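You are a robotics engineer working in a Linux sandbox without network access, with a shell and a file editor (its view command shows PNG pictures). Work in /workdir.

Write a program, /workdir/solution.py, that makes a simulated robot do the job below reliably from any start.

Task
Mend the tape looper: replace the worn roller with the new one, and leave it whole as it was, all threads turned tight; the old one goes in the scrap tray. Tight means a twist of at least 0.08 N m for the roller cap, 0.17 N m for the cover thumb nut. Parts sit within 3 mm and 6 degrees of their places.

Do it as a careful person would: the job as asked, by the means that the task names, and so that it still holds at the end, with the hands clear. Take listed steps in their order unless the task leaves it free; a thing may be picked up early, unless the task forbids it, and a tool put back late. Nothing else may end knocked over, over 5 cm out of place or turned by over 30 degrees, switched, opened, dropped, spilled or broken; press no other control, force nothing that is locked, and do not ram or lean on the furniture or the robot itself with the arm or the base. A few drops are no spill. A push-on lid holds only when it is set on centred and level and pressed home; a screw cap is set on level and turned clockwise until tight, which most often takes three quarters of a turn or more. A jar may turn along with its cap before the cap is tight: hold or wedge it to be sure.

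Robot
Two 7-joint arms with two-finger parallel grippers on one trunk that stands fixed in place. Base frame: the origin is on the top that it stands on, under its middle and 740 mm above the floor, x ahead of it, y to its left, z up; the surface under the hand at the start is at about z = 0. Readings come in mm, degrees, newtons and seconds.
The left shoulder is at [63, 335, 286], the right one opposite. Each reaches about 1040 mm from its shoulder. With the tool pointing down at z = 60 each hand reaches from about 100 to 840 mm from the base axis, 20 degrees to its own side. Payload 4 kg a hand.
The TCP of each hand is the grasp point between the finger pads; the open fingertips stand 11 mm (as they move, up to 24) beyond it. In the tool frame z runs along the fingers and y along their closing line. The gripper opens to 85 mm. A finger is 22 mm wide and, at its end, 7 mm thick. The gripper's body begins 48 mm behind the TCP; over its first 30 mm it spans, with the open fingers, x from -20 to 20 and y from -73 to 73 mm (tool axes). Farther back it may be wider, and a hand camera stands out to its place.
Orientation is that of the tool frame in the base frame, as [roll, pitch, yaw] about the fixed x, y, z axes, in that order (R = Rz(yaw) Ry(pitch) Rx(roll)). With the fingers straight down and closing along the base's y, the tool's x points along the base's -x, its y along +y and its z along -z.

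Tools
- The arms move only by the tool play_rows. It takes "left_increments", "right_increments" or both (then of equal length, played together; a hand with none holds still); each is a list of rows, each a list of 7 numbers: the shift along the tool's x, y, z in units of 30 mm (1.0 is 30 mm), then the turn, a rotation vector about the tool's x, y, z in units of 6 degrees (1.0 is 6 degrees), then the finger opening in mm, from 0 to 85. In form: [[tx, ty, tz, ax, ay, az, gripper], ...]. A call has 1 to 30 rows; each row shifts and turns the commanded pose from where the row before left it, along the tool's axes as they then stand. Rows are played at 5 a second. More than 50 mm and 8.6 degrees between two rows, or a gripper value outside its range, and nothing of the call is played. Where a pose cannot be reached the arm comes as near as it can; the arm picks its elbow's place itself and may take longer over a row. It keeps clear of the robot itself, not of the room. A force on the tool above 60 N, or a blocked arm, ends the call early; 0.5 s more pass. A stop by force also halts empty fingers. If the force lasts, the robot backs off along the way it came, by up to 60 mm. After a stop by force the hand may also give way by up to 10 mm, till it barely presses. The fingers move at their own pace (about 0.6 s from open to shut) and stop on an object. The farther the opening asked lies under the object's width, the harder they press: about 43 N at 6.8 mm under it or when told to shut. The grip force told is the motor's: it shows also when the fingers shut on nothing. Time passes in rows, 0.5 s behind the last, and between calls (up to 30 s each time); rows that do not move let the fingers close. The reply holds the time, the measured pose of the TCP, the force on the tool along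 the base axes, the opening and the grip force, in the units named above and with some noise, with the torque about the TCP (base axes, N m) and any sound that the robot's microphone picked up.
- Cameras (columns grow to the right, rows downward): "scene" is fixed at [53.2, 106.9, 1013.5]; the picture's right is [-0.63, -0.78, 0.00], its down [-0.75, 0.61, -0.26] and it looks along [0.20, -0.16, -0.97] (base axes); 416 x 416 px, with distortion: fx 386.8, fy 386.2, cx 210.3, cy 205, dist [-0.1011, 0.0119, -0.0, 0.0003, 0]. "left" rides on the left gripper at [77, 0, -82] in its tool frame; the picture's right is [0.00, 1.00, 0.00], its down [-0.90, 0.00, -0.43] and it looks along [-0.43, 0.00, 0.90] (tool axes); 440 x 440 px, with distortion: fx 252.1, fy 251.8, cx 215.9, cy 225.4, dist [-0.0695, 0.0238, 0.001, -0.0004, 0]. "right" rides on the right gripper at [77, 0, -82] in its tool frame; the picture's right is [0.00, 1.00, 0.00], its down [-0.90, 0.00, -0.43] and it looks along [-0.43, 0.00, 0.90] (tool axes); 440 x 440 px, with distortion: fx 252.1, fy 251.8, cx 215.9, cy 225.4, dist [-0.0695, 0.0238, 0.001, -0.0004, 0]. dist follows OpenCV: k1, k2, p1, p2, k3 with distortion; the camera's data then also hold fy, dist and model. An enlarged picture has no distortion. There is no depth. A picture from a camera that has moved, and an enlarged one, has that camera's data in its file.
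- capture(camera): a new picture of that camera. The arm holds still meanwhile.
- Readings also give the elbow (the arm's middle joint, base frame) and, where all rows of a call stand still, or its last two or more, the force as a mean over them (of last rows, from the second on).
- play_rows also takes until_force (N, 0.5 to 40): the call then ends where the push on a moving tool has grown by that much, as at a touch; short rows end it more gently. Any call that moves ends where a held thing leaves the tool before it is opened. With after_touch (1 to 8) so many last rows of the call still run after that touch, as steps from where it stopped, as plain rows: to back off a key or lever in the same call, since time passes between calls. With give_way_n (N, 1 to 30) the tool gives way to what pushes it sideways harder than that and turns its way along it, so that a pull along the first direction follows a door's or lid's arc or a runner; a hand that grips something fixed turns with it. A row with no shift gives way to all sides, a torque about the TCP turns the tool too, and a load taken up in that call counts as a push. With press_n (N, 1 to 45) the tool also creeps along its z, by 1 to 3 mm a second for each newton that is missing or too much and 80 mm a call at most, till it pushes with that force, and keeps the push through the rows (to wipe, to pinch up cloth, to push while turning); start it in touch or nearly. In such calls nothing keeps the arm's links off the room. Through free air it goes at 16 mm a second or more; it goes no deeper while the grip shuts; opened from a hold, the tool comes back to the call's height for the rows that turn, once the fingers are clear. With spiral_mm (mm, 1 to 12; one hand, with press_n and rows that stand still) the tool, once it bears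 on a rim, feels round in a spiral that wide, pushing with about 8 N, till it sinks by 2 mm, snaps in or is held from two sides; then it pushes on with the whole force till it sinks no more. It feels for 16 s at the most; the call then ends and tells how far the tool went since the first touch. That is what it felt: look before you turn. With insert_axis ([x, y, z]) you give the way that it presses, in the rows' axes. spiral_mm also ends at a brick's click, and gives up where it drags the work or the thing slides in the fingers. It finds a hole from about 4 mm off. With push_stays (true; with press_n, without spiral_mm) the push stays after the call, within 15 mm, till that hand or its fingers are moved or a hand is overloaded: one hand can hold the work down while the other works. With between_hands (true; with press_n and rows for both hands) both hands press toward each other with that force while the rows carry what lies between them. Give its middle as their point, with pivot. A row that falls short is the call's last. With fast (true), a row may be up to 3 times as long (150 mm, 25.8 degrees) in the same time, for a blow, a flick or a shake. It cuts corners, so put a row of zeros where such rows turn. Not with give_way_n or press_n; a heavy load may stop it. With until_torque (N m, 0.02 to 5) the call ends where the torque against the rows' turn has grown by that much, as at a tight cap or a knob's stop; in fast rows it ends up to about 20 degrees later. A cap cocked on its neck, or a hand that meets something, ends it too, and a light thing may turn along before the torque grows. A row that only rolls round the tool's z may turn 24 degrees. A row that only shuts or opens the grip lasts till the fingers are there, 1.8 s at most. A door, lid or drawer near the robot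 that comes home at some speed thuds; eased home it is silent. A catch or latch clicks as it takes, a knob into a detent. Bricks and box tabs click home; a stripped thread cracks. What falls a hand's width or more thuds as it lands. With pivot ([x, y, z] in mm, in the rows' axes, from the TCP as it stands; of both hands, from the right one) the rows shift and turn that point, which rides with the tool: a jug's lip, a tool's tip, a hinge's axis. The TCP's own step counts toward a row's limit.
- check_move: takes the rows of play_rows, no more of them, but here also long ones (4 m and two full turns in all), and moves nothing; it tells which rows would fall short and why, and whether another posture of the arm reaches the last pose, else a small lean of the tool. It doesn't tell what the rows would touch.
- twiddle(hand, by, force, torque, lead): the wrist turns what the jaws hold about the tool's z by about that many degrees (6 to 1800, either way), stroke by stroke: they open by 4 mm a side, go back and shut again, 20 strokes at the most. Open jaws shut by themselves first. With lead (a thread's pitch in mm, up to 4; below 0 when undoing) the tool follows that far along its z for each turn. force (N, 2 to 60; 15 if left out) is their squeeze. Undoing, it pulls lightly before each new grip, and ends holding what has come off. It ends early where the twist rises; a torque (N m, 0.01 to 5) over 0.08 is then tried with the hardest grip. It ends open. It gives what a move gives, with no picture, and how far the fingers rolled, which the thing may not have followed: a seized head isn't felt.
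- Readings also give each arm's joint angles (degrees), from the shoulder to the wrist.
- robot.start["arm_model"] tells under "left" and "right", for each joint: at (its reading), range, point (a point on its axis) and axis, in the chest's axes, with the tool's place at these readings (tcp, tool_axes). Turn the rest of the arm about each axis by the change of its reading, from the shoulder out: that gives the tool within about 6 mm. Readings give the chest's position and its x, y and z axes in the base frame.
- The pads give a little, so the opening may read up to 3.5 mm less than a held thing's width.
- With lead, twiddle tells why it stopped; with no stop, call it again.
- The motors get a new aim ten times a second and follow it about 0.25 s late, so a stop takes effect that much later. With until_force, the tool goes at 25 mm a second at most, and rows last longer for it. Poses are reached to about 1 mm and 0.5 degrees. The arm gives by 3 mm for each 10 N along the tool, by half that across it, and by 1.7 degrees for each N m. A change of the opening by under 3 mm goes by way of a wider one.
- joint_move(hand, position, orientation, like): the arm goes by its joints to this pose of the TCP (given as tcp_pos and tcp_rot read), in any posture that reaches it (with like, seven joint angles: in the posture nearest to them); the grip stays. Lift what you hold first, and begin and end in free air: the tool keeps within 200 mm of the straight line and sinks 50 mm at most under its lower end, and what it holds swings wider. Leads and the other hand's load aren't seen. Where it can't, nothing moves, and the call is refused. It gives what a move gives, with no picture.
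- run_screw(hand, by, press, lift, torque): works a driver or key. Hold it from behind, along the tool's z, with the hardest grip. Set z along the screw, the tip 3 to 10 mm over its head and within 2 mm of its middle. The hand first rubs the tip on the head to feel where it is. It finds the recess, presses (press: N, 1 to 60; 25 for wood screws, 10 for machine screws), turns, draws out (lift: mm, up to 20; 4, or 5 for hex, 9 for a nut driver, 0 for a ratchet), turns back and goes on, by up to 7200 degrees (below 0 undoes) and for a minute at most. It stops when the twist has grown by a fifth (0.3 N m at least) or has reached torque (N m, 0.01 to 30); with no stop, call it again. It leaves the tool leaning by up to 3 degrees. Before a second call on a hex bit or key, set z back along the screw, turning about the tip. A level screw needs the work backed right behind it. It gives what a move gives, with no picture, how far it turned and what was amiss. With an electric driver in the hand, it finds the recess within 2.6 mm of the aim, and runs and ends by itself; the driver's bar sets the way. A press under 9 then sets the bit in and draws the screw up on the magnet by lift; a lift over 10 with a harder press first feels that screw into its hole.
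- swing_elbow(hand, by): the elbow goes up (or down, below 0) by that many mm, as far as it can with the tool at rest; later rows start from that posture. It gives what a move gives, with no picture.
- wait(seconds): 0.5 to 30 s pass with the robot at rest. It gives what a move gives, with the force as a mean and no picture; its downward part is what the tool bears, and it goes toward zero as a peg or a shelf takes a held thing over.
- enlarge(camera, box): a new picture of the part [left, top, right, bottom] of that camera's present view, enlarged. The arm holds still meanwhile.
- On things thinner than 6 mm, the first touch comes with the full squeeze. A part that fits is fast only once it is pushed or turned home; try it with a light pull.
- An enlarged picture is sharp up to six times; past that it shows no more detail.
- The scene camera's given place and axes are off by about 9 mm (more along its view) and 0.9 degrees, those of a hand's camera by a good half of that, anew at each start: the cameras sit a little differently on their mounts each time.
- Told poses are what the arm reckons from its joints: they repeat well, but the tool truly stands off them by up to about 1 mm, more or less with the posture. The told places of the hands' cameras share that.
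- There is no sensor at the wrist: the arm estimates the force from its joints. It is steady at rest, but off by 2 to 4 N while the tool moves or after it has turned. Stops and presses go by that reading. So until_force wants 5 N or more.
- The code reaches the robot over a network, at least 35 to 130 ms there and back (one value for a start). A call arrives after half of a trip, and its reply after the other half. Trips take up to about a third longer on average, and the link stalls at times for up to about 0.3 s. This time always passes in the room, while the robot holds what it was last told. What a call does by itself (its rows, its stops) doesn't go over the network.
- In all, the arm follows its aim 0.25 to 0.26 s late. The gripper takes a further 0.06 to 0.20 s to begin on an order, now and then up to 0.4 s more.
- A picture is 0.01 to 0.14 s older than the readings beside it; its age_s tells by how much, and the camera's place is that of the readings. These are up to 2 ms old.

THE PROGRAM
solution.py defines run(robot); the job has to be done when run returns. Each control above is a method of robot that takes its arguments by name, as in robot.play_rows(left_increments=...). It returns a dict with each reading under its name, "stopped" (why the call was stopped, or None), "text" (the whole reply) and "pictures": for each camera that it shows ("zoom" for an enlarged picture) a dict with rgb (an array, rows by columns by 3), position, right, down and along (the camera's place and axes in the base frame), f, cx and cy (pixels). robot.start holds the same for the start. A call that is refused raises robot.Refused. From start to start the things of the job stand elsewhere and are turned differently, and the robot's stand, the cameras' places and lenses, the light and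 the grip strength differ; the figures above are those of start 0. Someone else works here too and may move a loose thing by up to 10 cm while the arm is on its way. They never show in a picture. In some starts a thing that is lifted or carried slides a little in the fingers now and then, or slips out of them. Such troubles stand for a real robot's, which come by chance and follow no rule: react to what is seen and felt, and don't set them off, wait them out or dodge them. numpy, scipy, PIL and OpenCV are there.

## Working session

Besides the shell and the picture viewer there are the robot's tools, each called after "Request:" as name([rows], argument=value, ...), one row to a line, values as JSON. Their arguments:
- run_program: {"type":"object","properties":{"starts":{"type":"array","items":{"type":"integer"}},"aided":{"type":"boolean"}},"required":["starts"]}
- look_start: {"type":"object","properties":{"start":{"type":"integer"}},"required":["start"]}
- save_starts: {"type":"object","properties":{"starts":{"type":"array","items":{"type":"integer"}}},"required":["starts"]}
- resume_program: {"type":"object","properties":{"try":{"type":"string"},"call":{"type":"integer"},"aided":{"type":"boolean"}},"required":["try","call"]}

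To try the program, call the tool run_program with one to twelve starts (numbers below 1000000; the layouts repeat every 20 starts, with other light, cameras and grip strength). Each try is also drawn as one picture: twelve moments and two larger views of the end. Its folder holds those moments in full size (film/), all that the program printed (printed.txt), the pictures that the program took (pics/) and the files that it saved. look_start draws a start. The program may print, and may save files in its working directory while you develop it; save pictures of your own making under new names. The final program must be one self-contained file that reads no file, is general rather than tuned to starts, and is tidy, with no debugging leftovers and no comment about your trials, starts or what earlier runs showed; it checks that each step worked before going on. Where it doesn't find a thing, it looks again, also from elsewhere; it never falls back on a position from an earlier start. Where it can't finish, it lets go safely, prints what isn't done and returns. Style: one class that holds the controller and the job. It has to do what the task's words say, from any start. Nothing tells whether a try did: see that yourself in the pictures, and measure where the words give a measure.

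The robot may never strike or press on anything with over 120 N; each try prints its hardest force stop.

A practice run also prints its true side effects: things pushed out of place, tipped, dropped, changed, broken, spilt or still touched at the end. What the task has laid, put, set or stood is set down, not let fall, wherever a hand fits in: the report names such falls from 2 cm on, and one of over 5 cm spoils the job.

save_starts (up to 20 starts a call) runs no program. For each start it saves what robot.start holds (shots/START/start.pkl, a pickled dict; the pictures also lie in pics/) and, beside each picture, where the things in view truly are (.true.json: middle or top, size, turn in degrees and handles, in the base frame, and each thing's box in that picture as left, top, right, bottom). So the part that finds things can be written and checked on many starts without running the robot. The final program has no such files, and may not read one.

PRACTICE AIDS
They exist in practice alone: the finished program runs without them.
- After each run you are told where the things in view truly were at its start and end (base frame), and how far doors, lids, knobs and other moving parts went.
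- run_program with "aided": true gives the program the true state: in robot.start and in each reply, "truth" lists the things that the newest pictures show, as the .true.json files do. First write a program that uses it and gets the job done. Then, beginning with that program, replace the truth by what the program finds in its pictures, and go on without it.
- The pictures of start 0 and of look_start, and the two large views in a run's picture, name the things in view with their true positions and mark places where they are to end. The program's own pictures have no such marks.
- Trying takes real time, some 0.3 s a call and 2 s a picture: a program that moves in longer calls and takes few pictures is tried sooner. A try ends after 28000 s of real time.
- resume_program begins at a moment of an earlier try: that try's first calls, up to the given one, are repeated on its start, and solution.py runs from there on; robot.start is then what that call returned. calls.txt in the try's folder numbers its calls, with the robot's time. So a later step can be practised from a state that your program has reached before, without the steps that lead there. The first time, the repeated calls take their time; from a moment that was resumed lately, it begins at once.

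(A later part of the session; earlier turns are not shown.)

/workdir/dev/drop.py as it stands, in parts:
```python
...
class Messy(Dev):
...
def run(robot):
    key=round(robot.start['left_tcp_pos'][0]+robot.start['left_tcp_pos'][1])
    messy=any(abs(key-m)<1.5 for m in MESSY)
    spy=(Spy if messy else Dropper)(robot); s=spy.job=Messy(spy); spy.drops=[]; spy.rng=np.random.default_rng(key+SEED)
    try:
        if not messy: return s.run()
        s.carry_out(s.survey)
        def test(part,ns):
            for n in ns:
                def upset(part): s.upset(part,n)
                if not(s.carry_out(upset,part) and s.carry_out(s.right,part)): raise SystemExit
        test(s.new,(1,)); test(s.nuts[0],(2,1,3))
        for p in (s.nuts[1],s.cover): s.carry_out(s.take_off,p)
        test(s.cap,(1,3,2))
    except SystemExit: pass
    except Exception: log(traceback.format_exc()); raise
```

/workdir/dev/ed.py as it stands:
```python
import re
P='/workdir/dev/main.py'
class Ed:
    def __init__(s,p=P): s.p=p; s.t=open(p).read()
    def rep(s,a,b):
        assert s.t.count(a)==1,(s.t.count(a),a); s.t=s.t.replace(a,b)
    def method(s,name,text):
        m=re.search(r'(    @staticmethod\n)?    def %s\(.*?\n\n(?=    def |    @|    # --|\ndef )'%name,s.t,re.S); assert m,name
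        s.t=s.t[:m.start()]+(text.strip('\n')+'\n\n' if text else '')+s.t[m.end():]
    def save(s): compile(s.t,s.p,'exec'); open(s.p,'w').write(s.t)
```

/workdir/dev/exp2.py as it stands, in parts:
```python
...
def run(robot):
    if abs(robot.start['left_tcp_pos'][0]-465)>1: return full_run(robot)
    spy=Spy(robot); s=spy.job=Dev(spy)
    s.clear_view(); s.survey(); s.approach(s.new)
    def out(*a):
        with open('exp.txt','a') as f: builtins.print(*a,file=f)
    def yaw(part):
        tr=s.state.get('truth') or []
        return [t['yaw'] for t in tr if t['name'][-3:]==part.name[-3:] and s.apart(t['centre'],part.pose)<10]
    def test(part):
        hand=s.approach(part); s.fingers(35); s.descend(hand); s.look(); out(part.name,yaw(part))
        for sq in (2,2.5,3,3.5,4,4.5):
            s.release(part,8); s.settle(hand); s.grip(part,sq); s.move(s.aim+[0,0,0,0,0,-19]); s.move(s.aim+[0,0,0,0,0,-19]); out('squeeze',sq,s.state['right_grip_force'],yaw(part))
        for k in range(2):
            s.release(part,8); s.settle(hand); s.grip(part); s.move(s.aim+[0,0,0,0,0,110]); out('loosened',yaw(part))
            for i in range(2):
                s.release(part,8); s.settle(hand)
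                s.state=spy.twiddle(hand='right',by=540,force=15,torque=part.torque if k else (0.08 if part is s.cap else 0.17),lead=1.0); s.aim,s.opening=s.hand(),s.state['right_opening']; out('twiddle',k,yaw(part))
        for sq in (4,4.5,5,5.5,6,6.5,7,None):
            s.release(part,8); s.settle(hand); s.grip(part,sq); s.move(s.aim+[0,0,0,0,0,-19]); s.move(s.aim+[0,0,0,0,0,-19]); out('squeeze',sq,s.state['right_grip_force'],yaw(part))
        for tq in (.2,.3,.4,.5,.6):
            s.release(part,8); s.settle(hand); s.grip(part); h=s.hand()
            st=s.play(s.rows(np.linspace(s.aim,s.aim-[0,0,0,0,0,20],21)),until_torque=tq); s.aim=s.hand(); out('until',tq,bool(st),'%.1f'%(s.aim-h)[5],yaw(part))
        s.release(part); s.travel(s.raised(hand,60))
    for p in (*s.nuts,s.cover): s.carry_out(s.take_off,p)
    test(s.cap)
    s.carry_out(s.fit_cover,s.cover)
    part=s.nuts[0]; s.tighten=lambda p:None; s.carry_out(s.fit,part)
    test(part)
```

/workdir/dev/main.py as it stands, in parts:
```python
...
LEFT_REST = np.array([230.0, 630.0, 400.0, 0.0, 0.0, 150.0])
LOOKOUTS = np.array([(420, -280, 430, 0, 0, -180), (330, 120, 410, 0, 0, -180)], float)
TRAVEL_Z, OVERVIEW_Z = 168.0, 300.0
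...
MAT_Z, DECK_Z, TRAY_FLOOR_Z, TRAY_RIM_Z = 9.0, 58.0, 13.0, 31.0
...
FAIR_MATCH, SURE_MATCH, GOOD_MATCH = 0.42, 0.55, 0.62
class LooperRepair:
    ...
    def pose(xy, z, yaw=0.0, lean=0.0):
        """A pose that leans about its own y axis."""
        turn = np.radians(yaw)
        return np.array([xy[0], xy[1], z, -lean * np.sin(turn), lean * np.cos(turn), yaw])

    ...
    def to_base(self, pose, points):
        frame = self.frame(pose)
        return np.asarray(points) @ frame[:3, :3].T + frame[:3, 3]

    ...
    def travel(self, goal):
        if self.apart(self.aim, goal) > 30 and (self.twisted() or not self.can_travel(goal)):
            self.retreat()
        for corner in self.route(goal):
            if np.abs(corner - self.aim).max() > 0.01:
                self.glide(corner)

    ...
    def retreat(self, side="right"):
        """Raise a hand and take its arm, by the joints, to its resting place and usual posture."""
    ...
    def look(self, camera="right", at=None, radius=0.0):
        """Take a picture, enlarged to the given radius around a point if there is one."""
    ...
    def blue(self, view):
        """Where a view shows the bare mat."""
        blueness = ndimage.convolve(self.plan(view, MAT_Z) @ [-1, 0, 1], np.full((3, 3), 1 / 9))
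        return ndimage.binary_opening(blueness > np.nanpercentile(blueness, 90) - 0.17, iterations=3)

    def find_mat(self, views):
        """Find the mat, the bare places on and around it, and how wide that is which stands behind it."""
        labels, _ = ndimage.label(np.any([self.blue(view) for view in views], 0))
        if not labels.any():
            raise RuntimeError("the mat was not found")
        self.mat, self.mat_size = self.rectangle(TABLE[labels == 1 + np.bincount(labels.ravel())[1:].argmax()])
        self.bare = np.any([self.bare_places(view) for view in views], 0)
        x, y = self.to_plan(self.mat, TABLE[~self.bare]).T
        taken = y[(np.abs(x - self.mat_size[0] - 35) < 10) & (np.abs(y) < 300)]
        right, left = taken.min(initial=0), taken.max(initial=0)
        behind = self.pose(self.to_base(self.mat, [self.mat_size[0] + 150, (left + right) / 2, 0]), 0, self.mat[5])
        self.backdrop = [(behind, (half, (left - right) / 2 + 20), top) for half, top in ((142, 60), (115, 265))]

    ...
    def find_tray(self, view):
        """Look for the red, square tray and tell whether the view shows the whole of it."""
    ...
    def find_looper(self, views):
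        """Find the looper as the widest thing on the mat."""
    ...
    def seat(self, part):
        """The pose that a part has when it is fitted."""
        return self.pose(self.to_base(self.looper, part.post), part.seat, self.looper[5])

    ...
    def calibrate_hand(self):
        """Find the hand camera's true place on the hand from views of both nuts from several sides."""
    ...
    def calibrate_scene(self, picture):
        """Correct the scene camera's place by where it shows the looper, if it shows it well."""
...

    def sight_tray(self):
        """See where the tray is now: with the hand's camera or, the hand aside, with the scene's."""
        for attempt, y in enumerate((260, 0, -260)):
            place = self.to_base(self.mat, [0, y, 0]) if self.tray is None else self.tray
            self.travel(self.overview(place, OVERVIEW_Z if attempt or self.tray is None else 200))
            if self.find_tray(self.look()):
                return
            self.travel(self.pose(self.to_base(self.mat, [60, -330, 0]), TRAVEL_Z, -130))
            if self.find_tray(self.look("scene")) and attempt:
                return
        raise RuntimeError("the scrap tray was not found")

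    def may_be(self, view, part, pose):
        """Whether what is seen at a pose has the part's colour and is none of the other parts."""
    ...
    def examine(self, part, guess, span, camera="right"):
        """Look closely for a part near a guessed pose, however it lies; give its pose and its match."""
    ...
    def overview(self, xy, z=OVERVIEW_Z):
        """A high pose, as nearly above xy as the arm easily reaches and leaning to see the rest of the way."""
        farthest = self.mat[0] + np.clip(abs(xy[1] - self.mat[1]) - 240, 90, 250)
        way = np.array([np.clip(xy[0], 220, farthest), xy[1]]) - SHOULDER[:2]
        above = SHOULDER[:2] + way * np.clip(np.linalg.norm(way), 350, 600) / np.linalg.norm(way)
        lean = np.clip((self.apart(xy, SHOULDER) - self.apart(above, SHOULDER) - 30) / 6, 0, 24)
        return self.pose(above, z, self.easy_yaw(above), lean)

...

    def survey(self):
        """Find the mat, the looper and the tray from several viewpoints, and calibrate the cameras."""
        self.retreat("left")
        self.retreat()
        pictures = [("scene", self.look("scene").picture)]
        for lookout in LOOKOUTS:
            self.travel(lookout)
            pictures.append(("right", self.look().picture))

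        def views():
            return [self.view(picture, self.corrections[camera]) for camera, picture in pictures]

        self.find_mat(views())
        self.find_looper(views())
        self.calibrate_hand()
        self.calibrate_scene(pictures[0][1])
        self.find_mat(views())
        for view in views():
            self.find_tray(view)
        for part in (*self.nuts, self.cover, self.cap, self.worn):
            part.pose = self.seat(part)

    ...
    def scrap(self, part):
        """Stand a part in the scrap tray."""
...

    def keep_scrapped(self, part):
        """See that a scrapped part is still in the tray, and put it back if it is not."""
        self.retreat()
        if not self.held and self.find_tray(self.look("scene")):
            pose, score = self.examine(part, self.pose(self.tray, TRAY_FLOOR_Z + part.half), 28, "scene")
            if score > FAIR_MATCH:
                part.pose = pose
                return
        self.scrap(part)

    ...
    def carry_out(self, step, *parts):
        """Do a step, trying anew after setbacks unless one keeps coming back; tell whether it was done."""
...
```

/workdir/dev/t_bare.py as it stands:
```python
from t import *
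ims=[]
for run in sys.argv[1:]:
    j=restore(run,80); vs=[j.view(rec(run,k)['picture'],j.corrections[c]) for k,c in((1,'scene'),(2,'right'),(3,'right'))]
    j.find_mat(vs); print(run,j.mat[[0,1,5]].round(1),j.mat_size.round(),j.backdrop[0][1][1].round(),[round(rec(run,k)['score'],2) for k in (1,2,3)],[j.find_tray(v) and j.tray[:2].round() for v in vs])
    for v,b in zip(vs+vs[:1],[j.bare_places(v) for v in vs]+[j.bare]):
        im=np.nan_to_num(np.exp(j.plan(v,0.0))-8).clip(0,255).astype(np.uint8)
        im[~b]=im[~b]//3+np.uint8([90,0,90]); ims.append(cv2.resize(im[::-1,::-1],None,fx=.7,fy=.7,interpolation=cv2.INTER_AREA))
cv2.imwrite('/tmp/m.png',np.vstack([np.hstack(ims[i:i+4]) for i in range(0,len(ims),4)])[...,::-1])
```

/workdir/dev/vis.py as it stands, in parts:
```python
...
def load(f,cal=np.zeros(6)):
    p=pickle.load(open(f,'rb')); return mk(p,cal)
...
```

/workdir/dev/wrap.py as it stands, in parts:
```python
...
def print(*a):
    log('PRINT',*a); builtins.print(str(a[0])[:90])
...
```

View /tmp/m.png

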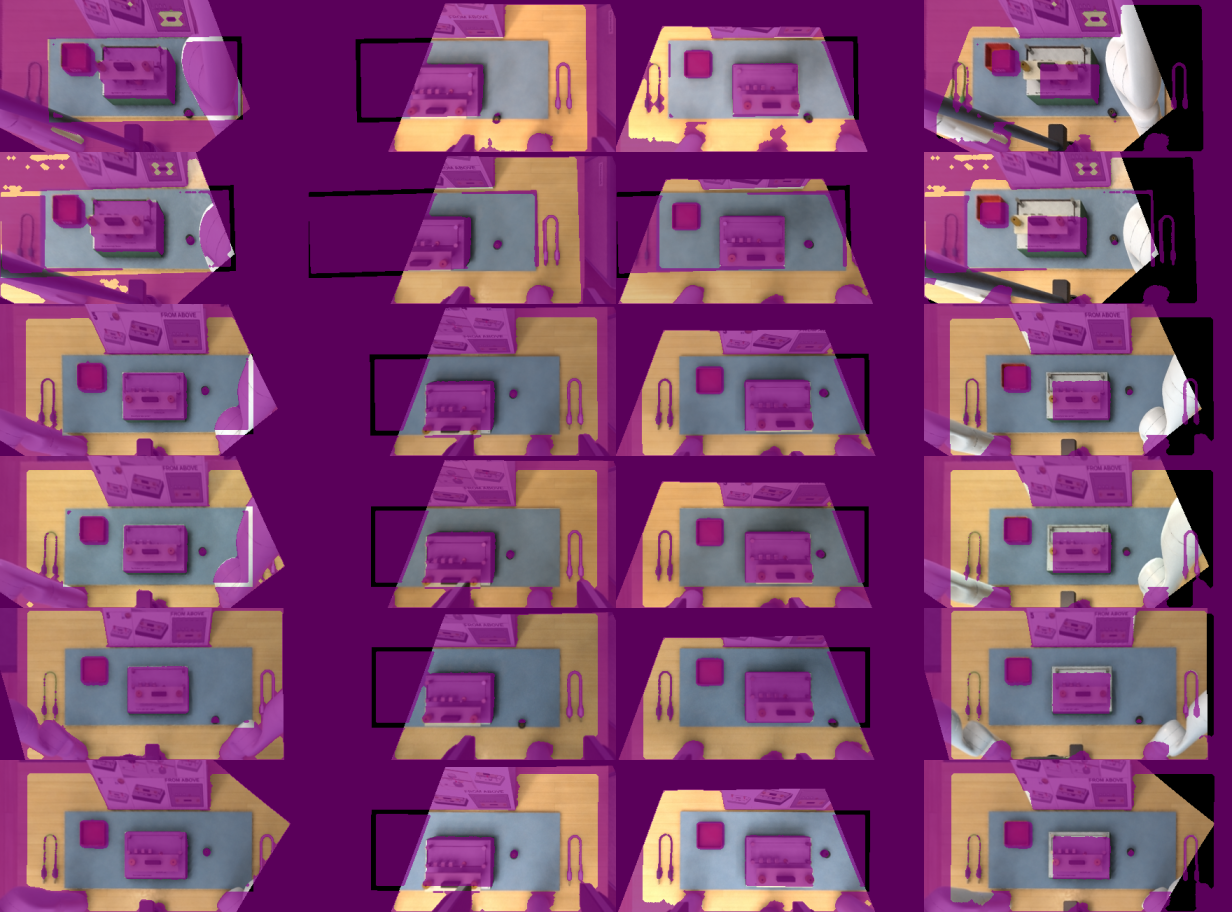

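```bash
cd /workdir; cat > /tmp/e.py <<'EOF'
import sys; sys.path.insert(0,'dev')
from ed import *
e=Ed()
e.rep("LOOKOUTS = np.array([(420, -280, 430, 0, 0, -180), (330, 120, 410, 0, 0, -180)], float)","LOOKOUTS = [(420, -280, 430), (360, -60, 420), (330, 130, 410)]")
e.rep("labels, _ = ndimage.label(np.any([self.blue(view) for view in views], 0))","labels, _ = ndimage.label(ndimage.binary_opening(np.any([*map(self.blue, views)], 0), iterations=8))")
e.method("survey",'''
    def survey(self):
        """Find the mat, the looper and the tray from several viewpoints, and calibrate the cameras."""
        self.retreat("left")
        self.retreat()
        scene, views = self.look("scene"), []
        for x, y, z in LOOKOUTS:
            self.travel(self.pose((x, y), z, -180))
            views.append(self.look())
        self.find_mat(views)
        self.find_looper([scene, *views])
        self.calibrate_hand()
        self.calibrate_scene(scene.picture)
        views = [self.view(view.picture, self.corrections["right"]) for view in views]
        self.find_mat(views)
        for view in views:
            self.find_tray(view)
        for part in (*self.nuts, self.cover, self.cap, self.worn):
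            part.pose = self.seat(part)
''')
e.method("sight_tray",'''
    def sight_tray(self):
        """See where the tray is now, and tell which camera shows it."""
        for attempt, y in enumerate((260, 0, -260)):
            place = self.to_base(self.mat, [0, y, 0]) if self.tray is None else self.tray
            self.travel(self.overview(place, OVERVIEW_Z if attempt or self.tray is None else 200))
            if self.find_tray(self.look()):
                return "right"
            self.travel(self.pose(self.to_base(self.mat, [60, -330, 0]), TRAVEL_Z, -130))
            if self.find_tray(self.look("scene")) and attempt:
                return "scene"
        raise RuntimeError("the scrap tray was not found")
''')
e.method("keep_scrapped",'''
    def keep_scrapped(self, part):
        """See that a scrapped part is still in the tray, and put it back if it is not."""
        if not self.held:
            camera = self.sight_tray()
            if self.examine(part, self.pose(self.tray, TRAY_FLOOR_Z + part.half), 28, camera)[1] > FAIR_MATCH:
                return
        self.scrap(part)
''')
e.save()
e=Ed('/workdir/dev/drop.py')
e.rep('''        test(s.new,(1,)); test(s.nuts[0],(2,1,3))
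        for p in (s.nuts[1],s.cover): s.carry_out(s.take_off,p)
        test(s.cap,(1,3,2))''','''        for p in (*s.nuts,s.cover): s.carry_out(s.take_off,p)
        test(s.cap,(2,3,2))''')
e.save()
EOF
python3 /tmp/e.py; sed -i "s/for k,c in((1,'scene'),(2,'right'),(3,'right'))/for k,c in((2,'right'),(3,'right'),(4,'right'))/; s/for k in (1,2,3)\]/for k in (1,2,3,4)]/; s/round(rec(run,k)\['score'\],2)/round(float(rec(run,k)['score']),2)/" dev/t_bare.py
python3 - <<'EOF'
import pickle
for s in range(1000,1020):
    d=pickle.load(open(f'/workdir/shots/{s}/start.pkl','rb')); print(s,round(d['left_tcp_pos'][0]+d['left_tcp_pos'][1]),end='; ')
EOF
```

```text
1000 715; 1001 610; 1002 570; 1003 923; 1004 459; 1005 605; 1006 640; 1007 467; 1008 467; 1009 471; 1010 642; 1011 634; 1012 584; 1013 448; 1014 588; 1015 527; 1016 472; 1017 600; 1018 473; 1019 600; 
```

```bash
cd /workdir; (cat dev/main.py dev/wrap.py dev/drop.py; echo "MESSY=(715,); RATE=0.01; MAXDROP=1; SEED=1; CAP_CALLS=1200") > solution.py; python3 -c "import solution"
```

```text
(no output)
```

Request:
run_program(starts=[1000,31,23,1006,1005,1017,1002,1008,1010,1015,1016,1003], aided=true)

```text
start 1000: the program crashed; ended at 179 s after 94 calls; force stops 0; side effects: tl nut2 is still touched; picture: runs/017_start1000/film.png
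truly, at the start (base frame, mm): new roller middle [243.0, -247.0, 17.0], turned -175.0 degrees; roller cover middle [270.0, 23.0, 109.0], turned -90.0 degrees; cover thumb nut middle [270.0, 102.0, 110.0], turned -90.0 degrees; cover thumb nut middle [270.0, -55.0, 110.0], turned -90.0 degrees; scrap tray top [405.0, 300.0, 13.0], turned -90.0 degrees; tape looper leaflet middle [616.0, 8.0, 133.0], turned -90.0 degrees; scrap tray middle [405.0, 300.0, 20.0], turned -90.0 degrees; tape looper middle [310.0, 30.0, 61.0], turned -90.0 degrees; repair project board middle [340.0, 30.0, 5.0], turned -90.0 degrees
truly, at the end (base frame, mm): new roller middle [243.0, -247.0, 17.0], turned -175.0 degrees; roller cover middle [271.0, 23.0, 109.0], turned -90.0 degrees; cover thumb nut middle [270.0, 102.0, 110.0], turned -90.0 degrees; cover thumb nut middle [271.0, -54.0, 150.0], turned 154.0 degrees; scrap tray top [405.0, 300.0, 13.0], turned -90.0 degrees; tape looper middle [311.0, 30.0, 61.0], turned -90.0 degrees; repair project board middle [340.0, 30.0, 5.0], turned -90.0 degrees; tape looper leaflet middle [616.0, 8.0, 133.0], turned -90.0 degrees; scrap tray middle [405.0, 300.0, 20.0], turned -90.0 degrees
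Traceback (most recent call last):
  File "solution.py", line 1364, in run
    for p in (*s.nuts,s.cover): s.carry_out(s.take_off,p)
                                ~~~~~~~~~~~^^^^^^^^^^^^^^
  File "solution.py", line 1317, in carry_out
    ok=super().carry_out(step,*parts)
  File "solution.py", line 1232, in carry_out
    step(*parts)
    ~~~~^^^^^^^^
  File "solution.py", line 1164, in take_off
    self.park(part)
    ~~~~~~~~~^^^^^^
  File "solution.py", line 1046, in park
    hand = self.best_stance(self.placings(part, xy, floor), part, 8.0)
                            ~~~~~~~~~~~~~^^^^^^^^^^^^^^^^^
  File "solution.py", line 1346, in placings
    m=s.mess; s.mess=2*(m>0); r=super().placings(part,xy,floor,leans); s.mess=m; return r
                                ~~~~~~~~~~~~~~~~^^^^^^^^^^^^^^^^^^^^^
  File "solution.py", line 978, in placings
    for yaw, lean in product(yaws, leans):
                     ~~~~~~~^^^^^^^^^^^^^
TypeError: 'int' object is not iterable

start 31: the program crashed; ended at 186 s after 102 calls; force stops 0; side effects: tl nut2 is still touched; picture: runs/017_start31/film.png
truly, at the start (base frame, mm): new roller middle [182.0, -155.0, 17.0], turned -56.0 degrees; roller cover middle [270.0, 24.0, 109.0], turned -90.0 degrees; cover thumb nut middle [270.0, 102.0, 110.0], turned -90.0 degrees; cover thumb nut middle [270.0, -55.0, 110.0], turned -90.0 degrees; worn roller middle [265.0, 5.0, 75.0], turned -90.0 degrees; scrap tray top [405.0, 300.0, 13.0], turned -90.0 degrees; tape looper middle [310.0, 30.0, 61.0], turned -90.0 degrees; repair project board middle [340.0, 30.0, 5.0], turned -90.0 degrees; scrap tray middle [405.0, 300.0, 20.0], turned -90.0 degrees; tape looper leaflet middle [613.0, 30.0, 133.0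], turned -90.0 degrees
truly, at the end (base frame, mm): new roller middle [182.0, -155.0, 17.0], turned -56.0 degrees; roller cover middle [270.0, 22.0, 109.0], turned -90.0 degrees; cover thumb nut middle [270.0, 101.0, 110.0], turned -90.0 degrees; cover thumb nut middle [270.0, -56.0, 148.0], turned -127.0 degrees; worn roller middle [265.0, 4.0, 75.0], turned -90.0 degrees; scrap tray top [405.0, 300.0, 13.0], turned -90.0 degrees; tape looper middle [310.0, 29.0, 61.0], turned -90.0 degrees; repair project board middle [340.0, 30.0, 5.0], turned -90.0 degrees; tape looper leaflet middle [613.0, 30.0, 133.0], turned -90.0 degrees; scrap tray middle [405.0, 300.0, 20.0], turned -90.0 degrees
Traceback (most recent call last):
  File "solution.py", line 1358, in run
    if not messy: return s.run()
                         ~~~~~^^
  File "solution.py", line 1255, in run
    while steps and self.carry_out(*steps[0][1:]):
                    ~~~~~~~~~~~~~~^^^^^^^^^^^^^^^
  File "solution.py", line 1317, in carry_out
    ok=super().carry_out(step,*parts)
  File "solution.py", line 1232, in carry_out
    step(*parts)
    ~~~~^^^^^^^^
  File "solution.py", line 1164, in take_off
    self.park(part)
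    ~~~~~~~~~^^^^^^
  File "solution.py", line 1046, in park
    hand = self.best_stance(self.placings(part, xy, floor), part, 8.0)
                            ~~~~~~~~~~~~~^^^^^^^^^^^^^^^^^
  File "solution.py", line 1346, in placings
    m=s.mess; s.mess=2*(m>0); r=super().placings(part,xy,floor,leans); s.mess=m; return r
                                ~~~~~~~~~~~~~~~~^^^^^^^^^^^^^^^^^^^^^
  File "solution.py", line 978, in placings
    for yaw, lean in product(yaws, leans):
                     ~~~~~~~^^^^^^^^^^^^^
TypeError: 'int' object is not iterable

start 23: the program crashed; ended at 209 s after 101 calls; force stops 0; side effects: tl nut2 is still touched; picture: runs/017_start23/film.png
truly, at the start (base frame, mm): new roller middle [139.0, -146.0, 17.0], turned 134.0 degrees; roller cover middle [220.0, 73.0, 109.0], turned -90.0 degrees; cover thumb nut middle [220.0, 152.0, 110.0], turned -90.0 degrees; cover thumb nut middle [220.0, -5.0, 110.0], turned -90.0 degrees; scrap tray top [355.0, 350.0, 13.0], turned -90.0 degrees; tape looper leaflet middle [563.0, 80.0, 133.0], turned -90.0 degrees; tape looper middle [260.0, 80.0, 61.0], turned -90.0 degrees; scrap tray middle [355.0, 350.0, 20.0], turned -90.0 degrees; repair project board middle [290.0, 80.0, 5.0], turned -90.0 degrees
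truly, at the end (base frame, mm): new roller middle [139.0, -146.0, 17.0], turned 134.0 degrees; roller cover middle [221.0, 73.0, 109.0], turned -90.0 degrees; cover thumb nut middle [221.0, 152.0, 110.0], turned -90.0 degrees; cover thumb nut middle [220.0, -4.0, 148.0], turned 12.0 degrees; scrap tray top [355.0, 350.0, 13.0], turned -90.0 degrees; tape looper middle [261.0, 80.0, 61.0], turned -90.0 degrees; repair project board middle [290.0, 80.0, 5.0], turned -90.0 degrees; tape looper leaflet middle [563.0, 80.0, 133.0], turned -90.0 degrees; scrap tray middle [355.0, 350.0, 20.0], turned -90.0 degrees
Traceback (most recent call last):
  File "solution.py", line 1358, in run
    if not messy: return s.run()
                         ~~~~~^^
  File "solution.py", line 1255, in run
    while steps and self.carry_out(*steps[0][1:]):
                    ~~~~~~~~~~~~~~^^^^^^^^^^^^^^^
  File "solution.py", line 1317, in carry_out
    ok=super().carry_out(step,*parts)
  File "solution.py", line 1232, in carry_out
    step(*parts)
    ~~~~^^^^^^^^
  File "solution.py", line 1164, in take_off
    self.park(part)
    ~~~~~~~~~^^^^^^
  File "solution.py", line 1046, in park
    hand = self.best_stance(self.placings(part, xy, floor), part, 8.0)
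                            ~~~~~~~~~~~~~^^^^^^^^^^^^^^^^^
  File "solution.py", line 1346, in placings
    m=s.mess; s.mess=2*(m>0); r=super().placings(part,xy,floor,leans); s.mess=m; return r
                                ~~~~~~~~~~~~~~~~^^^^^^^^^^^^^^^^^^^^^
  File "solution.py", line 978, in placings
    for yaw, lean in product(yaws, leans):
                     ~~~~~~~^^^^^^^^^^^^^
TypeError: 'int' object is not iterable

start 1006: the program crashed; ended at 183 s after 101 calls; force stops 0; side effects: tl nut2 is still touched; picture: runs/017_start1006/film.png
truly, at the start (base frame, mm): new roller middle [289.0, -159.0, 17.0], turned -144.0 degrees; roller cover middle [270.0, 73.0, 109.0], turned -90.0 degrees; cover thumb nut middle [270.0, 152.0, 110.0], turned -90.0 degrees; cover thumb nut middle [270.0, -5.0, 110.0], turned -90.0 degrees; worn roller middle [265.0, 55.0, 75.0], turned -90.0 degrees; scrap tray top [405.0, 350.0, 13.0], turned -90.0 degrees; scrap tray middle [405.0, 350.0, 20.0], turned -90.0 degrees; tape looper middle [310.0, 80.0, 61.0], turned -90.0 degrees; repair project board middle [340.0, 80.0, 5.0], turned -90.0 degrees; tape looper leaflet middle [617.0, 72.0, 133.0], turned -89.0 degrees
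truly, at the end (base frame, mm): new roller middle [289.0, -159.0, 17.0], turned -144.0 degrees; roller cover middle [270.0, 73.0, 109.0], turned -90.0 degrees; cover thumb nut middle [270.0, 151.0, 110.0], turned -90.0 degrees; cover thumb nut middle [270.0, -5.0, 149.0], turned -120.0 degrees; worn roller middle [265.0, 54.0, 75.0], turned -90.0 degrees; scrap tray top [405.0, 350.0, 13.0], turned -90.0 degrees; tape looper middle [310.0, 79.0, 61.0], turned -90.0 degrees; repair project board middle [340.0, 80.0, 5.0], turned -90.0 degrees; tape looper leaflet middle [617.0, 72.0, 133.0], turned -89.0 degrees; scrap tray middle [405.0, 350.0, 20.0], turned -90.0 degrees
Traceback (most recent call last):
  File "solution.py", line 1358, in run
    if not messy: return s.run()
                         ~~~~~^^
  File "solution.py", line 1255, in run
    while steps and self.carry_out(*steps[0][1:]):
                    ~~~~~~~~~~~~~~^^^^^^^^^^^^^^^
  File "solution.py", line 1317, in carry_out
    ok=super().carry_out(step,*parts)
  File "solution.py", line 1232, in carry_out
    step(*parts)
    ~~~~^^^^^^^^
  File "solution.py", line 1164, in take_off
    self.park(part)
    ~~~~~~~~~^^^^^^
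  File "solution.py", line 1046, in park
    hand = self.best_stance(self.placings(part, xy, floor), part, 8.0)
                            ~~~~~~~~~~~~~^^^^^^^^^^^^^^^^^
  File "solution.py", line 1346, in placings
    m=s.mess; s.mess=2*(m>0); r=super().placings(part,xy,floor,leans); s.mess=m; return r
                                ~~~~~~~~~~~~~~~~^^^^^^^^^^^^^^^^^^^^^
  File "solution.py", line 978, in placings
    for yaw, lean in product(yaws, leans):
                     ~~~~~~~^^^^^^^^^^^^^
TypeError: 'int' object is not iterable

start 1005: the program crashed; ended at 190 s after 102 calls; force stops 0; side effects: tl nut2 is still touched; picture: runs/017_start1005/film.png
truly, at the start (base frame, mm): new roller middle [299.0, -225.0, 17.0], turned -49.0 degrees; roller cover middle [220.0, -27.0, 109.0], turned -90.0 degrees; cover thumb nut middle [220.0, 52.0, 110.0], turned -90.0 degrees; cover thumb nut middle [220.0, -105.0, 110.0], turned -90.0 degrees; scrap tray top [355.0, 250.0, 13.0], turned -90.0 degrees; tape looper leaflet middle [563.0, -20.0, 133.0], turned -90.0 degrees; scrap tray middle [355.0, 250.0, 20.0], turned -90.0 degrees; tape looper middle [260.0, -20.0, 61.0], turned -90.0 degrees; repair project board middle [290.0, -20.0, 5.0], turned -90.0 degrees
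truly, at the end (base frame, mm): new roller middle [299.0, -225.0, 17.0], turned -49.0 degrees; roller cover middle [220.0, -27.0, 109.0], turned -90.0 degrees; cover thumb nut middle [220.0, 52.0, 110.0], turned -90.0 degrees; cover thumb nut middle [220.0, -104.0, 148.0], turned -101.0 degrees; scrap tray top [355.0, 250.0, 13.0], turned -90.0 degrees; tape looper middle [260.0, -20.0, 61.0], turned -90.0 degrees; repair project board middle [290.0, -20.0, 5.0], turned -90.0 degrees; tape looper leaflet middle [563.0, -20.0, 133.0], turned -90.0 degrees; scrap tray middle [355.0, 250.0, 20.0], turned -90.0 degrees
Traceback (most recent call last):
  File "solution.py", line 1358, in run
    if not messy: return s.run()
                         ~~~~~^^
  File "solution.py", line 1255, in run
    while steps and self.carry_out(*steps[0][1:]):
                    ~~~~~~~~~~~~~~^^^^^^^^^^^^^^^
  File "solution.py", line 1317, in carry_out
    ok=super().carry_out(step,*parts)
  File "solution.py", line 1232, in carry_out
    step(*parts)
    ~~~~^^^^^^^^
  File "solution.py", line 1164, in take_off
    self.park(part)
    ~~~~~~~~~^^^^^^
  File "solution.py", line 1046, in park
    hand = self.best_stance(self.placings(part, xy, floor), part, 8.0)
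                            ~~~~~~~~~~~~~^^^^^^^^^^^^^^^^^
  File "solution.py", line 1346, in placings
    m=s.mess; s.mess=2*(m>0); r=super().placings(part,xy,floor,leans); s.mess=m; return r
                                ~~~~~~~~~~~~~~~~^^^^^^^^^^^^^^^^^^^^^
  File "solution.py", line 978, in placings
    for yaw, lean in product(yaws, leans):
                     ~~~~~~~^^^^^^^^^^^^^
TypeError: 'int' object is not iterable

start 1017: the program crashed; ended at 195 s after 102 calls; force stops 0; side effects: tl nut2 is still touched; picture: runs/017_start1017/film.png
truly, at the start (base frame, mm): new roller middle [263.0, -211.0, 17.0], turned -17.0 degrees; roller cover middle [220.0, -26.0, 109.0], turned -90.0 degrees; cover thumb nut middle [220.0, 52.0, 110.0], turned -90.0 degrees; cover thumb nut middle [220.0, -105.0, 110.0], turned -90.0 degrees; scrap tray top [355.0, 250.0, 13.0], turned -90.0 degrees; scrap tray middle [355.0, 250.0, 20.0], turned -90.0 degrees; tape looper leaflet middle [563.0, -20.0, 133.0], turned -90.0 degrees; tape looper middle [260.0, -20.0, 61.0], turned -90.0 degrees; repair project board middle [290.0, -20.0, 5.0], turned -90.0 degrees
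truly, at the end (base frame, mm): new roller middle [263.0, -211.0, 17.0], turned -17.0 degrees; roller cover middle [221.0, -27.0, 109.0], turned -90.0 degrees; cover thumb nut middle [220.0, 51.0, 110.0], turned -90.0 degrees; cover thumb nut middle [220.0, -106.0, 148.0], turned -87.0 degrees; scrap tray top [355.0, 250.0, 13.0], turned -90.0 degrees; tape looper middle [261.0, -20.0, 61.0], turned -90.0 degrees; repair project board middle [290.0, -20.0, 5.0], turned -90.0 degrees; tape looper leaflet middle [563.0, -20.0, 133.0], turned -90.0 degrees; scrap tray middle [355.0, 250.0, 20.0], turned -90.0 degrees
Traceback (most recent call last):
  File "solution.py", line 1358, in run
    if not messy: return s.run()
                         ~~~~~^^
  File "solution.py", line 1255, in run
    while steps and self.carry_out(*steps[0][1:]):
                    ~~~~~~~~~~~~~~^^^^^^^^^^^^^^^
  File "solution.py", line 1317, in carry_out
    ok=super().carry_out(step,*parts)
  File "solution.py", line 1232, in carry_out
    step(*parts)
    ~~~~^^^^^^^^
  File "solution.py", line 1164, in take_off
    self.park(part)
    ~~~~~~~~~^^^^^^
  File "solution.py", line 1046, in park
    hand = self.best_stance(self.placings(part, xy, floor), part, 8.0)
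                            ~~~~~~~~~~~~~^^^^^^^^^^^^^^^^^
  File "solution.py", line 1346, in placings
    m=s.mess; s.mess=2*(m>0); r=super().placings(part,xy,floor,leans); s.mess=m; return r
                                ~~~~~~~~~~~~~~~~^^^^^^^^^^^^^^^^^^^^^
  File "solution.py", line 978, in placings
    for yaw, lean in product(yaws, leans):
                     ~~~~~~~^^^^^^^^^^^^^
TypeError: 'int' object is not iterable

start 1002: the program crashed; ended at 192 s after 104 calls; force stops 0; side effects: tl nut2 is still touched; picture: runs/017_start1002/film.png
truly, at the start (base frame, mm): new roller middle [194.0, -261.0, 17.0], turned -152.0 degrees; roller cover middle [270.0, -27.0, 109.0], turned -90.0 degrees; cover thumb nut middle [270.0, 52.0, 110.0], turned -90.0 degrees; cover thumb nut middle [270.0, -105.0, 110.0], turned -90.0 degrees; scrap tray top [405.0, 250.0, 13.0], turned -90.0 degrees; tape looper leaflet middle [613.0, -20.0, 133.0], turned -90.0 degrees; scrap tray middle [405.0, 250.0, 20.0], turned -90.0 degrees; tape looper middle [310.0, -20.0, 61.0], turned -90.0 degrees; repair project board middle [340.0, -20.0, 5.0], turned -90.0 degrees
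truly, at the end (base frame, mm): new roller middle [194.0, -261.0, 17.0], turned -152.0 degrees; roller cover middle [270.0, -27.0, 109.0], turned -90.0 degrees; cover thumb nut middle [270.0, 52.0, 110.0], turned -90.0 degrees; cover thumb nut middle [269.0, -105.0, 148.0], turned -111.0 degrees; scrap tray top [405.0, 250.0, 13.0], turned -90.0 degrees; tape looper middle [310.0, -20.0, 61.0], turned -90.0 degrees; repair project board middle [340.0, -20.0, 5.0], turned -90.0 degrees; tape looper leaflet middle [613.0, -20.0, 133.0], turned -90.0 degrees; scrap tray middle [405.0, 250.0, 20.0], turned -90.0 degrees
Traceback (most recent call last):
  File "solution.py", line 1358, in run
    if not messy: return s.run()
                         ~~~~~^^
  File "solution.py", line 1255, in run
    while steps and self.carry_out(*steps[0][1:]):
                    ~~~~~~~~~~~~~~^^^^^^^^^^^^^^^
  File "solution.py", line 1317, in carry_out
    ok=super().carry_out(step,*parts)
  File "solution.py", line 1232, in carry_out
    step(*parts)
    ~~~~^^^^^^^^
  File "solution.py", line 1164, in take_off
    self.park(part)
    ~~~~~~~~~^^^^^^
  File "solution.py", line 1046, in park
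    hand = self.best_stance(self.placings(part, xy, floor), part, 8.0)
                            ~~~~~~~~~~~~~^^^^^^^^^^^^^^^^^
  File "solution.py", line 1346, in placings
    m=s.mess; s.mess=2*(m>0); r=super().placings(part,xy,floor,leans); s.mess=m; return r
                                ~~~~~~~~~~~~~~~~^^^^^^^^^^^^^^^^^^^^^
  File "solution.py", line 978, in placings
    for yaw, lean in product(yaws, leans):
                     ~~~~~~~^^^^^^^^^^^^^
TypeError: 'int' object is not iterable

start 1008: the program crashed; ended at 233 s after 134 calls; force stops 0; side effects: tl nut2 is still touched; picture: runs/017_start1008/film.png
truly, at the start (base frame, mm): new roller middle [170.0, -157.0, 15.0], turned -29.0 degrees; roller cover middle [270.0, -77.0, 109.0], turned -90.0 degrees; cover thumb nut middle [270.0, 2.0, 110.0], turned -90.0 degrees; cover thumb nut middle [270.0, -155.0, 110.0], turned -90.0 degrees; scrap tray top [405.0, 200.0, 13.0], turned -90.0 degrees; scrap tray middle [405.0, 200.0, 20.0], turned -90.0 degrees; tape looper middle [310.0, -70.0, 61.0], turned -90.0 degrees; repair project board middle [340.0, -70.0, 5.0], turned -90.0 degrees; tape looper leaflet middle [613.0, -70.0, 133.0], turned -90.0 degrees
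truly, at the end (base frame, mm): new roller middle [170.0, -157.0, 15.0], turned -29.0 degrees; roller cover middle [270.0, -77.0, 109.0], turned -90.0 degrees; cover thumb nut middle [270.0, 2.0, 110.0], turned -90.0 degrees; cover thumb nut middle [270.0, -155.0, 149.0], turned -118.0 degrees; scrap tray top [405.0, 200.0, 13.0], turned -90.0 degrees; tape looper middle [310.0, -70.0, 61.0], turned -90.0 degrees; repair project board middle [340.0, -70.0, 5.0], turned -90.0 degrees; tape looper leaflet middle [613.0, -70.0, 133.0], turned -90.0 degrees; scrap tray middle [405.0, 200.0, 20.0], turned -90.0 degrees
Traceback (most recent call last):
  File "solution.py", line 1358, in run
    if not messy: return s.run()
                         ~~~~~^^
  File "solution.py", line 1255, in run
    while steps and self.carry_out(*steps[0][1:]):
                    ~~~~~~~~~~~~~~^^^^^^^^^^^^^^^
  File "solution.py", line 1317, in carry_out
    ok=super().carry_out(step,*parts)
  File "solution.py", line 1232, in carry_out
    step(*parts)
    ~~~~^^^^^^^^
  File "solution.py", line 1164, in take_off
    self.park(part)
    ~~~~~~~~~^^^^^^
  File "solution.py", line 1046, in park
    hand = self.best_stance(self.placings(part, xy, floor), part, 8.0)
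                            ~~~~~~~~~~~~~^^^^^^^^^^^^^^^^^
  File "solution.py", line 1346, in placings
    m=s.mess; s.mess=2*(m>0); r=super().placings(part,xy,floor,leans); s.mess=m; return r
                                ~~~~~~~~~~~~~~~~^^^^^^^^^^^^^^^^^^^^^
  File "solution.py", line 978, in placings
    for yaw, lean in product(yaws, leans):
                     ~~~~~~~^^^^^^^^^^^^^
TypeError: 'int' object is not iterable

start 1010: the program crashed; ended at 189 s after 103 calls; force stops 0; side effects: tl nut2 is still touched; picture: runs/017_start1010/film.png
truly, at the start (base frame, mm): new roller middle [274.0, -130.0, 17.0], turned 124.0 degrees; roller cover middle [220.0, 23.0, 109.0], turned -90.0 degrees; cover thumb nut middle [220.0, 102.0, 110.0], turned -90.0 degrees; cover thumb nut middle [220.0, -55.0, 110.0], turned -90.0 degrees; scrap tray top [355.0, 300.0, 13.0], turned -90.0 degrees; tape looper leaflet middle [570.0, 34.0, 133.0], turned -90.0 degrees; tape looper middle [260.0, 30.0, 61.0], turned -90.0 degrees; repair project board middle [290.0, 30.0, 5.0], turned -90.0 degrees; scrap tray middle [355.0, 300.0, 20.0], turned -90.0 degrees
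truly, at the end (base frame, mm): new roller middle [274.0, -130.0, 17.0], turned 124.0 degrees; roller cover middle [220.0, 22.0, 109.0], turned -90.0 degrees; cover thumb nut middle [220.0, 101.0, 110.0], turned -90.0 degrees; cover thumb nut middle [219.0, -56.0, 148.0], turned -103.0 degrees; scrap tray top [355.0, 300.0, 13.0], turned -90.0 degrees; tape looper middle [260.0, 29.0, 61.0], turned -90.0 degrees; repair project board middle [290.0, 30.0, 5.0], turned -90.0 degrees; tape looper leaflet middle [570.0, 34.0, 133.0], turned -90.0 degrees; scrap tray middle [355.0, 300.0, 20.0], turned -90.0 degrees
Traceback (most recent call last):
  File "solution.py", line 1358, in run
    if not messy: return s.run()
                         ~~~~~^^
  File "solution.py", line 1255, in run
    while steps and self.carry_out(*steps[0][1:]):
                    ~~~~~~~~~~~~~~^^^^^^^^^^^^^^^
  File "solution.py", line 1317, in carry_out
    ok=super().carry_out(step,*parts)
  File "solution.py", line 1232, in carry_out
    step(*parts)
    ~~~~^^^^^^^^
  File "solution.py", line 1164, in take_off
    self.park(part)
    ~~~~~~~~~^^^^^^
  File "solution.py", line 1046, in park
    hand = self.best_stance(self.placings(part, xy, floor), part, 8.0)
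                            ~~~~~~~~~~~~~^^^^^^^^^^^^^^^^^
  File "solution.py", line 1346, in placings
    m=s.mess; s.mess=2*(m>0); r=super().placings(part,xy,floor,leans); s.mess=m; return r
                                ~~~~~~~~~~~~~~~~^^^^^^^^^^^^^^^^^^^^^
  File "solution.py", line 978, in placings
    for yaw, lean in product(yaws, leans):
                     ~~~~~~~^^^^^^^^^^^^^
TypeError: 'int' object is not iterable

start 1015: the program crashed; ended at 234 s after 133 calls; force stops 0; side effects: tl nut2 is still touched; picture: runs/017_start1015/film.png
truly, at the start (base frame, mm): new roller middle [221.0, -327.0, 17.0], turned 76.0 degrees; roller cover middle [270.0, -76.0, 109.0], turned -90.0 degrees; cover thumb nut middle [270.0, 2.0, 110.0], turned -90.0 degrees; cover thumb nut middle [270.0, -155.0, 110.0], turned -90.0 degrees; scrap tray top [405.0, 200.0, 13.0], turned -90.0 degrees; tape looper leaflet middle [624.0, -100.0, 133.0], turned -90.0 degrees; scrap tray middle [405.0, 200.0, 20.0], turned -90.0 degrees; tape looper middle [310.0, -70.0, 61.0], turned -90.0 degrees; repair project board middle [340.0, -70.0, 5.0], turned -90.0 degrees
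truly, at the end (base frame, mm): new roller middle [232.0, -262.0, 17.0], turned 75.0 degrees; roller cover middle [270.0, -77.0, 109.0], turned -90.0 degrees; cover thumb nut middle [270.0, 2.0, 110.0], turned -90.0 degrees; cover thumb nut middle [270.0, -155.0, 148.0], turned -96.0 degrees; scrap tray top [405.0, 200.0, 13.0], turned -90.0 degrees; tape looper middle [310.0, -70.0, 61.0], turned -90.0 degrees; repair project board middle [340.0, -70.0, 5.0], turned -90.0 degrees; tape looper leaflet middle [624.0, -100.0, 133.0], turned -90.0 degrees; scrap tray middle [405.0, 200.0, 20.0], turned -90.0 degrees
Traceback (most recent call last):
  File "solution.py", line 1358, in run
    if not messy: return s.run()
                         ~~~~~^^
  File "solution.py", line 1255, in run
    while steps and self.carry_out(*steps[0][1:]):
                    ~~~~~~~~~~~~~~^^^^^^^^^^^^^^^
  File "solution.py", line 1317, in carry_out
    ok=super().carry_out(step,*parts)
  File "solution.py", line 1232, in carry_out
    step(*parts)
    ~~~~^^^^^^^^
  File "solution.py", line 1164, in take_off
    self.park(part)
    ~~~~~~~~~^^^^^^
  File "solution.py", line 1046, in park
    hand = self.best_stance(self.placings(part, xy, floor), part, 8.0)
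                            ~~~~~~~~~~~~~^^^^^^^^^^^^^^^^^
  File "solution.py", line 1346, in placings
    m=s.mess; s.mess=2*(m>0); r=super().placings(part,xy,floor,leans); s.mess=m; return r
                                ~~~~~~~~~~~~~~~~^^^^^^^^^^^^^^^^^^^^^
  File "solution.py", line 978, in placings
    for yaw, lean in product(yaws, leans):
                     ~~~~~~~^^^^^^^^^^^^^
TypeError: 'int' object is not iterable

start 1016: the program crashed; ended at 188 s after 103 calls; force stops 0; side effects: tl nut2 is still touched; picture: runs/017_start1016/film.png
truly, at the start (base frame, mm): new roller middle [181.0, -91.0, 17.0], turned -94.0 degrees; roller cover middle [270.0, -77.0, 109.0], turned -90.0 degrees; cover thumb nut middle [270.0, 2.0, 110.0], turned -90.0 degrees; cover thumb nut middle [270.0, -155.0, 110.0], turned -90.0 degrees; scrap tray top [405.0, 200.0, 13.0], turned -90.0 degrees; tape looper middle [310.0, -70.0, 61.0], turned -90.0 degrees; tape looper leaflet middle [617.0, -37.0, 133.0], turned -90.0 degrees; scrap tray middle [405.0, 200.0, 20.0], turned -90.0 degrees; repair project board middle [340.0, -70.0, 5.0], turned -90.0 degrees
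truly, at the end (base frame, mm): new roller middle [181.0, -91.0, 17.0], turned -94.0 degrees; roller cover middle [270.0, -77.0, 109.0], turned -90.0 degrees; cover thumb nut middle [270.0, 2.0, 110.0], turned -90.0 degrees; cover thumb nut middle [269.0, -156.0, 148.0], turned -117.0 degrees; scrap tray top [405.0, 200.0, 13.0], turned -90.0 degrees; tape looper middle [310.0, -70.0, 61.0], turned -90.0 degrees; repair project board middle [340.0, -70.0, 5.0], turned -90.0 degrees; tape looper leaflet middle [617.0, -37.0, 133.0], turned -90.0 degrees; scrap tray middle [405.0, 200.0, 20.0], turned -90.0 degrees
Traceback (most recent call last):
  File "solution.py", line 1358, in run
    if not messy: return s.run()
                         ~~~~~^^
  File "solution.py", line 1255, in run
    while steps and self.carry_out(*steps[0][1:]):
                    ~~~~~~~~~~~~~~^^^^^^^^^^^^^^^
  File "solution.py", line 1317, in carry_out
    ok=super().carry_out(step,*parts)
  File "solution.py", line 1232, in carry_out
    step(*parts)
    ~~~~^^^^^^^^
  File "solution.py", line 1164, in take_off
    self.park(part)
    ~~~~~~~~~^^^^^^
  File "solution.py", line 1046, in park
    hand = self.best_stance(self.placings(part, xy, floor), part, 8.0)
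                            ~~~~~~~~~~~~~^^^^^^^^^^^^^^^^^
  File "solution.py", line 1346, in placings
    m=s.mess; s.mess=2*(m>0); r=super().placings(part,xy,floor,leans); s.mess=m; return r
                                ~~~~~~~~~~~~~~~~^^^^^^^^^^^^^^^^^^^^^
  File "solution.py", line 978, in placings
    for yaw, lean in product(yaws, leans):
                     ~~~~~~~^^^^^^^^^^^^^
TypeError: 'int' object is not iterable

start 1003: the program crashed; ended at 201 s after 101 calls; force stops 0; side effects: tl nut2 is still touched; picture: runs/017_start1003/film.png
truly, at the start (base frame, mm): new roller middle [139.0, -146.0, 17.0], turned 134.0 degrees; roller cover middle [220.0, 73.0, 109.0], turned -90.0 degrees; cover thumb nut middle [220.0, 152.0, 110.0], turned -90.0 degrees; cover thumb nut middle [220.0, -5.0, 110.0], turned -90.0 degrees; scrap tray top [355.0, 350.0, 13.0], turned -90.0 degrees; tape looper leaflet middle [563.0, 80.0, 133.0], turned -90.0 degrees; tape looper middle [260.0, 80.0, 61.0], turned -90.0 degrees; scrap tray middle [355.0, 350.0, 20.0], turned -90.0 degrees; repair project board middle [290.0, 80.0, 5.0], turned -90.0 degrees
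truly, at the end (base frame, mm): new roller middle [139.0, -146.0, 17.0], turned 134.0 degrees; roller cover middle [221.0, 73.0, 109.0], turned -90.0 degrees; cover thumb nut middle [220.0, 151.0, 110.0], turned -90.0 degrees; cover thumb nut middle [220.0, -6.0, 148.0], turned -79.0 degrees; scrap tray top [355.0, 350.0, 13.0], turned -90.0 degrees; tape looper middle [261.0, 80.0, 61.0], turned -90.0 degrees; repair project board middle [290.0, 80.0, 5.0], turned -90.0 degrees; tape looper leaflet middle [563.0, 80.0, 133.0], turned -90.0 degrees; scrap tray middle [355.0, 350.0, 20.0], turned -90.0 degrees
Traceback (most recent call last):
  File "solution.py", line 1358, in run
    if not messy: return s.run()
                         ~~~~~^^
  File "solution.py", line 1255, in run
    while steps and self.carry_out(*steps[0][1:]):
                    ~~~~~~~~~~~~~~^^^^^^^^^^^^^^^
  File "solution.py", line 1317, in carry_out
    ok=super().carry_out(step,*parts)
  File "solution.py", line 1232, in carry_out
    step(*parts)
    ~~~~^^^^^^^^
  File "solution.py", line 1164, in take_off
    self.park(part)
    ~~~~~~~~~^^^^^^
  File "solution.py", line 1046, in park
    hand = self.best_stance(self.placings(part, xy, floor), part, 8.0)
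                            ~~~~~~~~~~~~~^^^^^^^^^^^^^^^^^
  File "solution.py", line 1346, in placings
    m=s.mess; s.mess=2*(m>0); r=super().placings(part,xy,floor,leans); s.mess=m; return r
                                ~~~~~~~~~~~~~~~~^^^^^^^^^^^^^^^^^^^^^
  File "solution.py", line 978, in placings
    for yaw, lean in product(yaws, leans):
                     ~~~~~~~^^^^^^^^^^^^^
TypeError: 'int' object is not iterable
```

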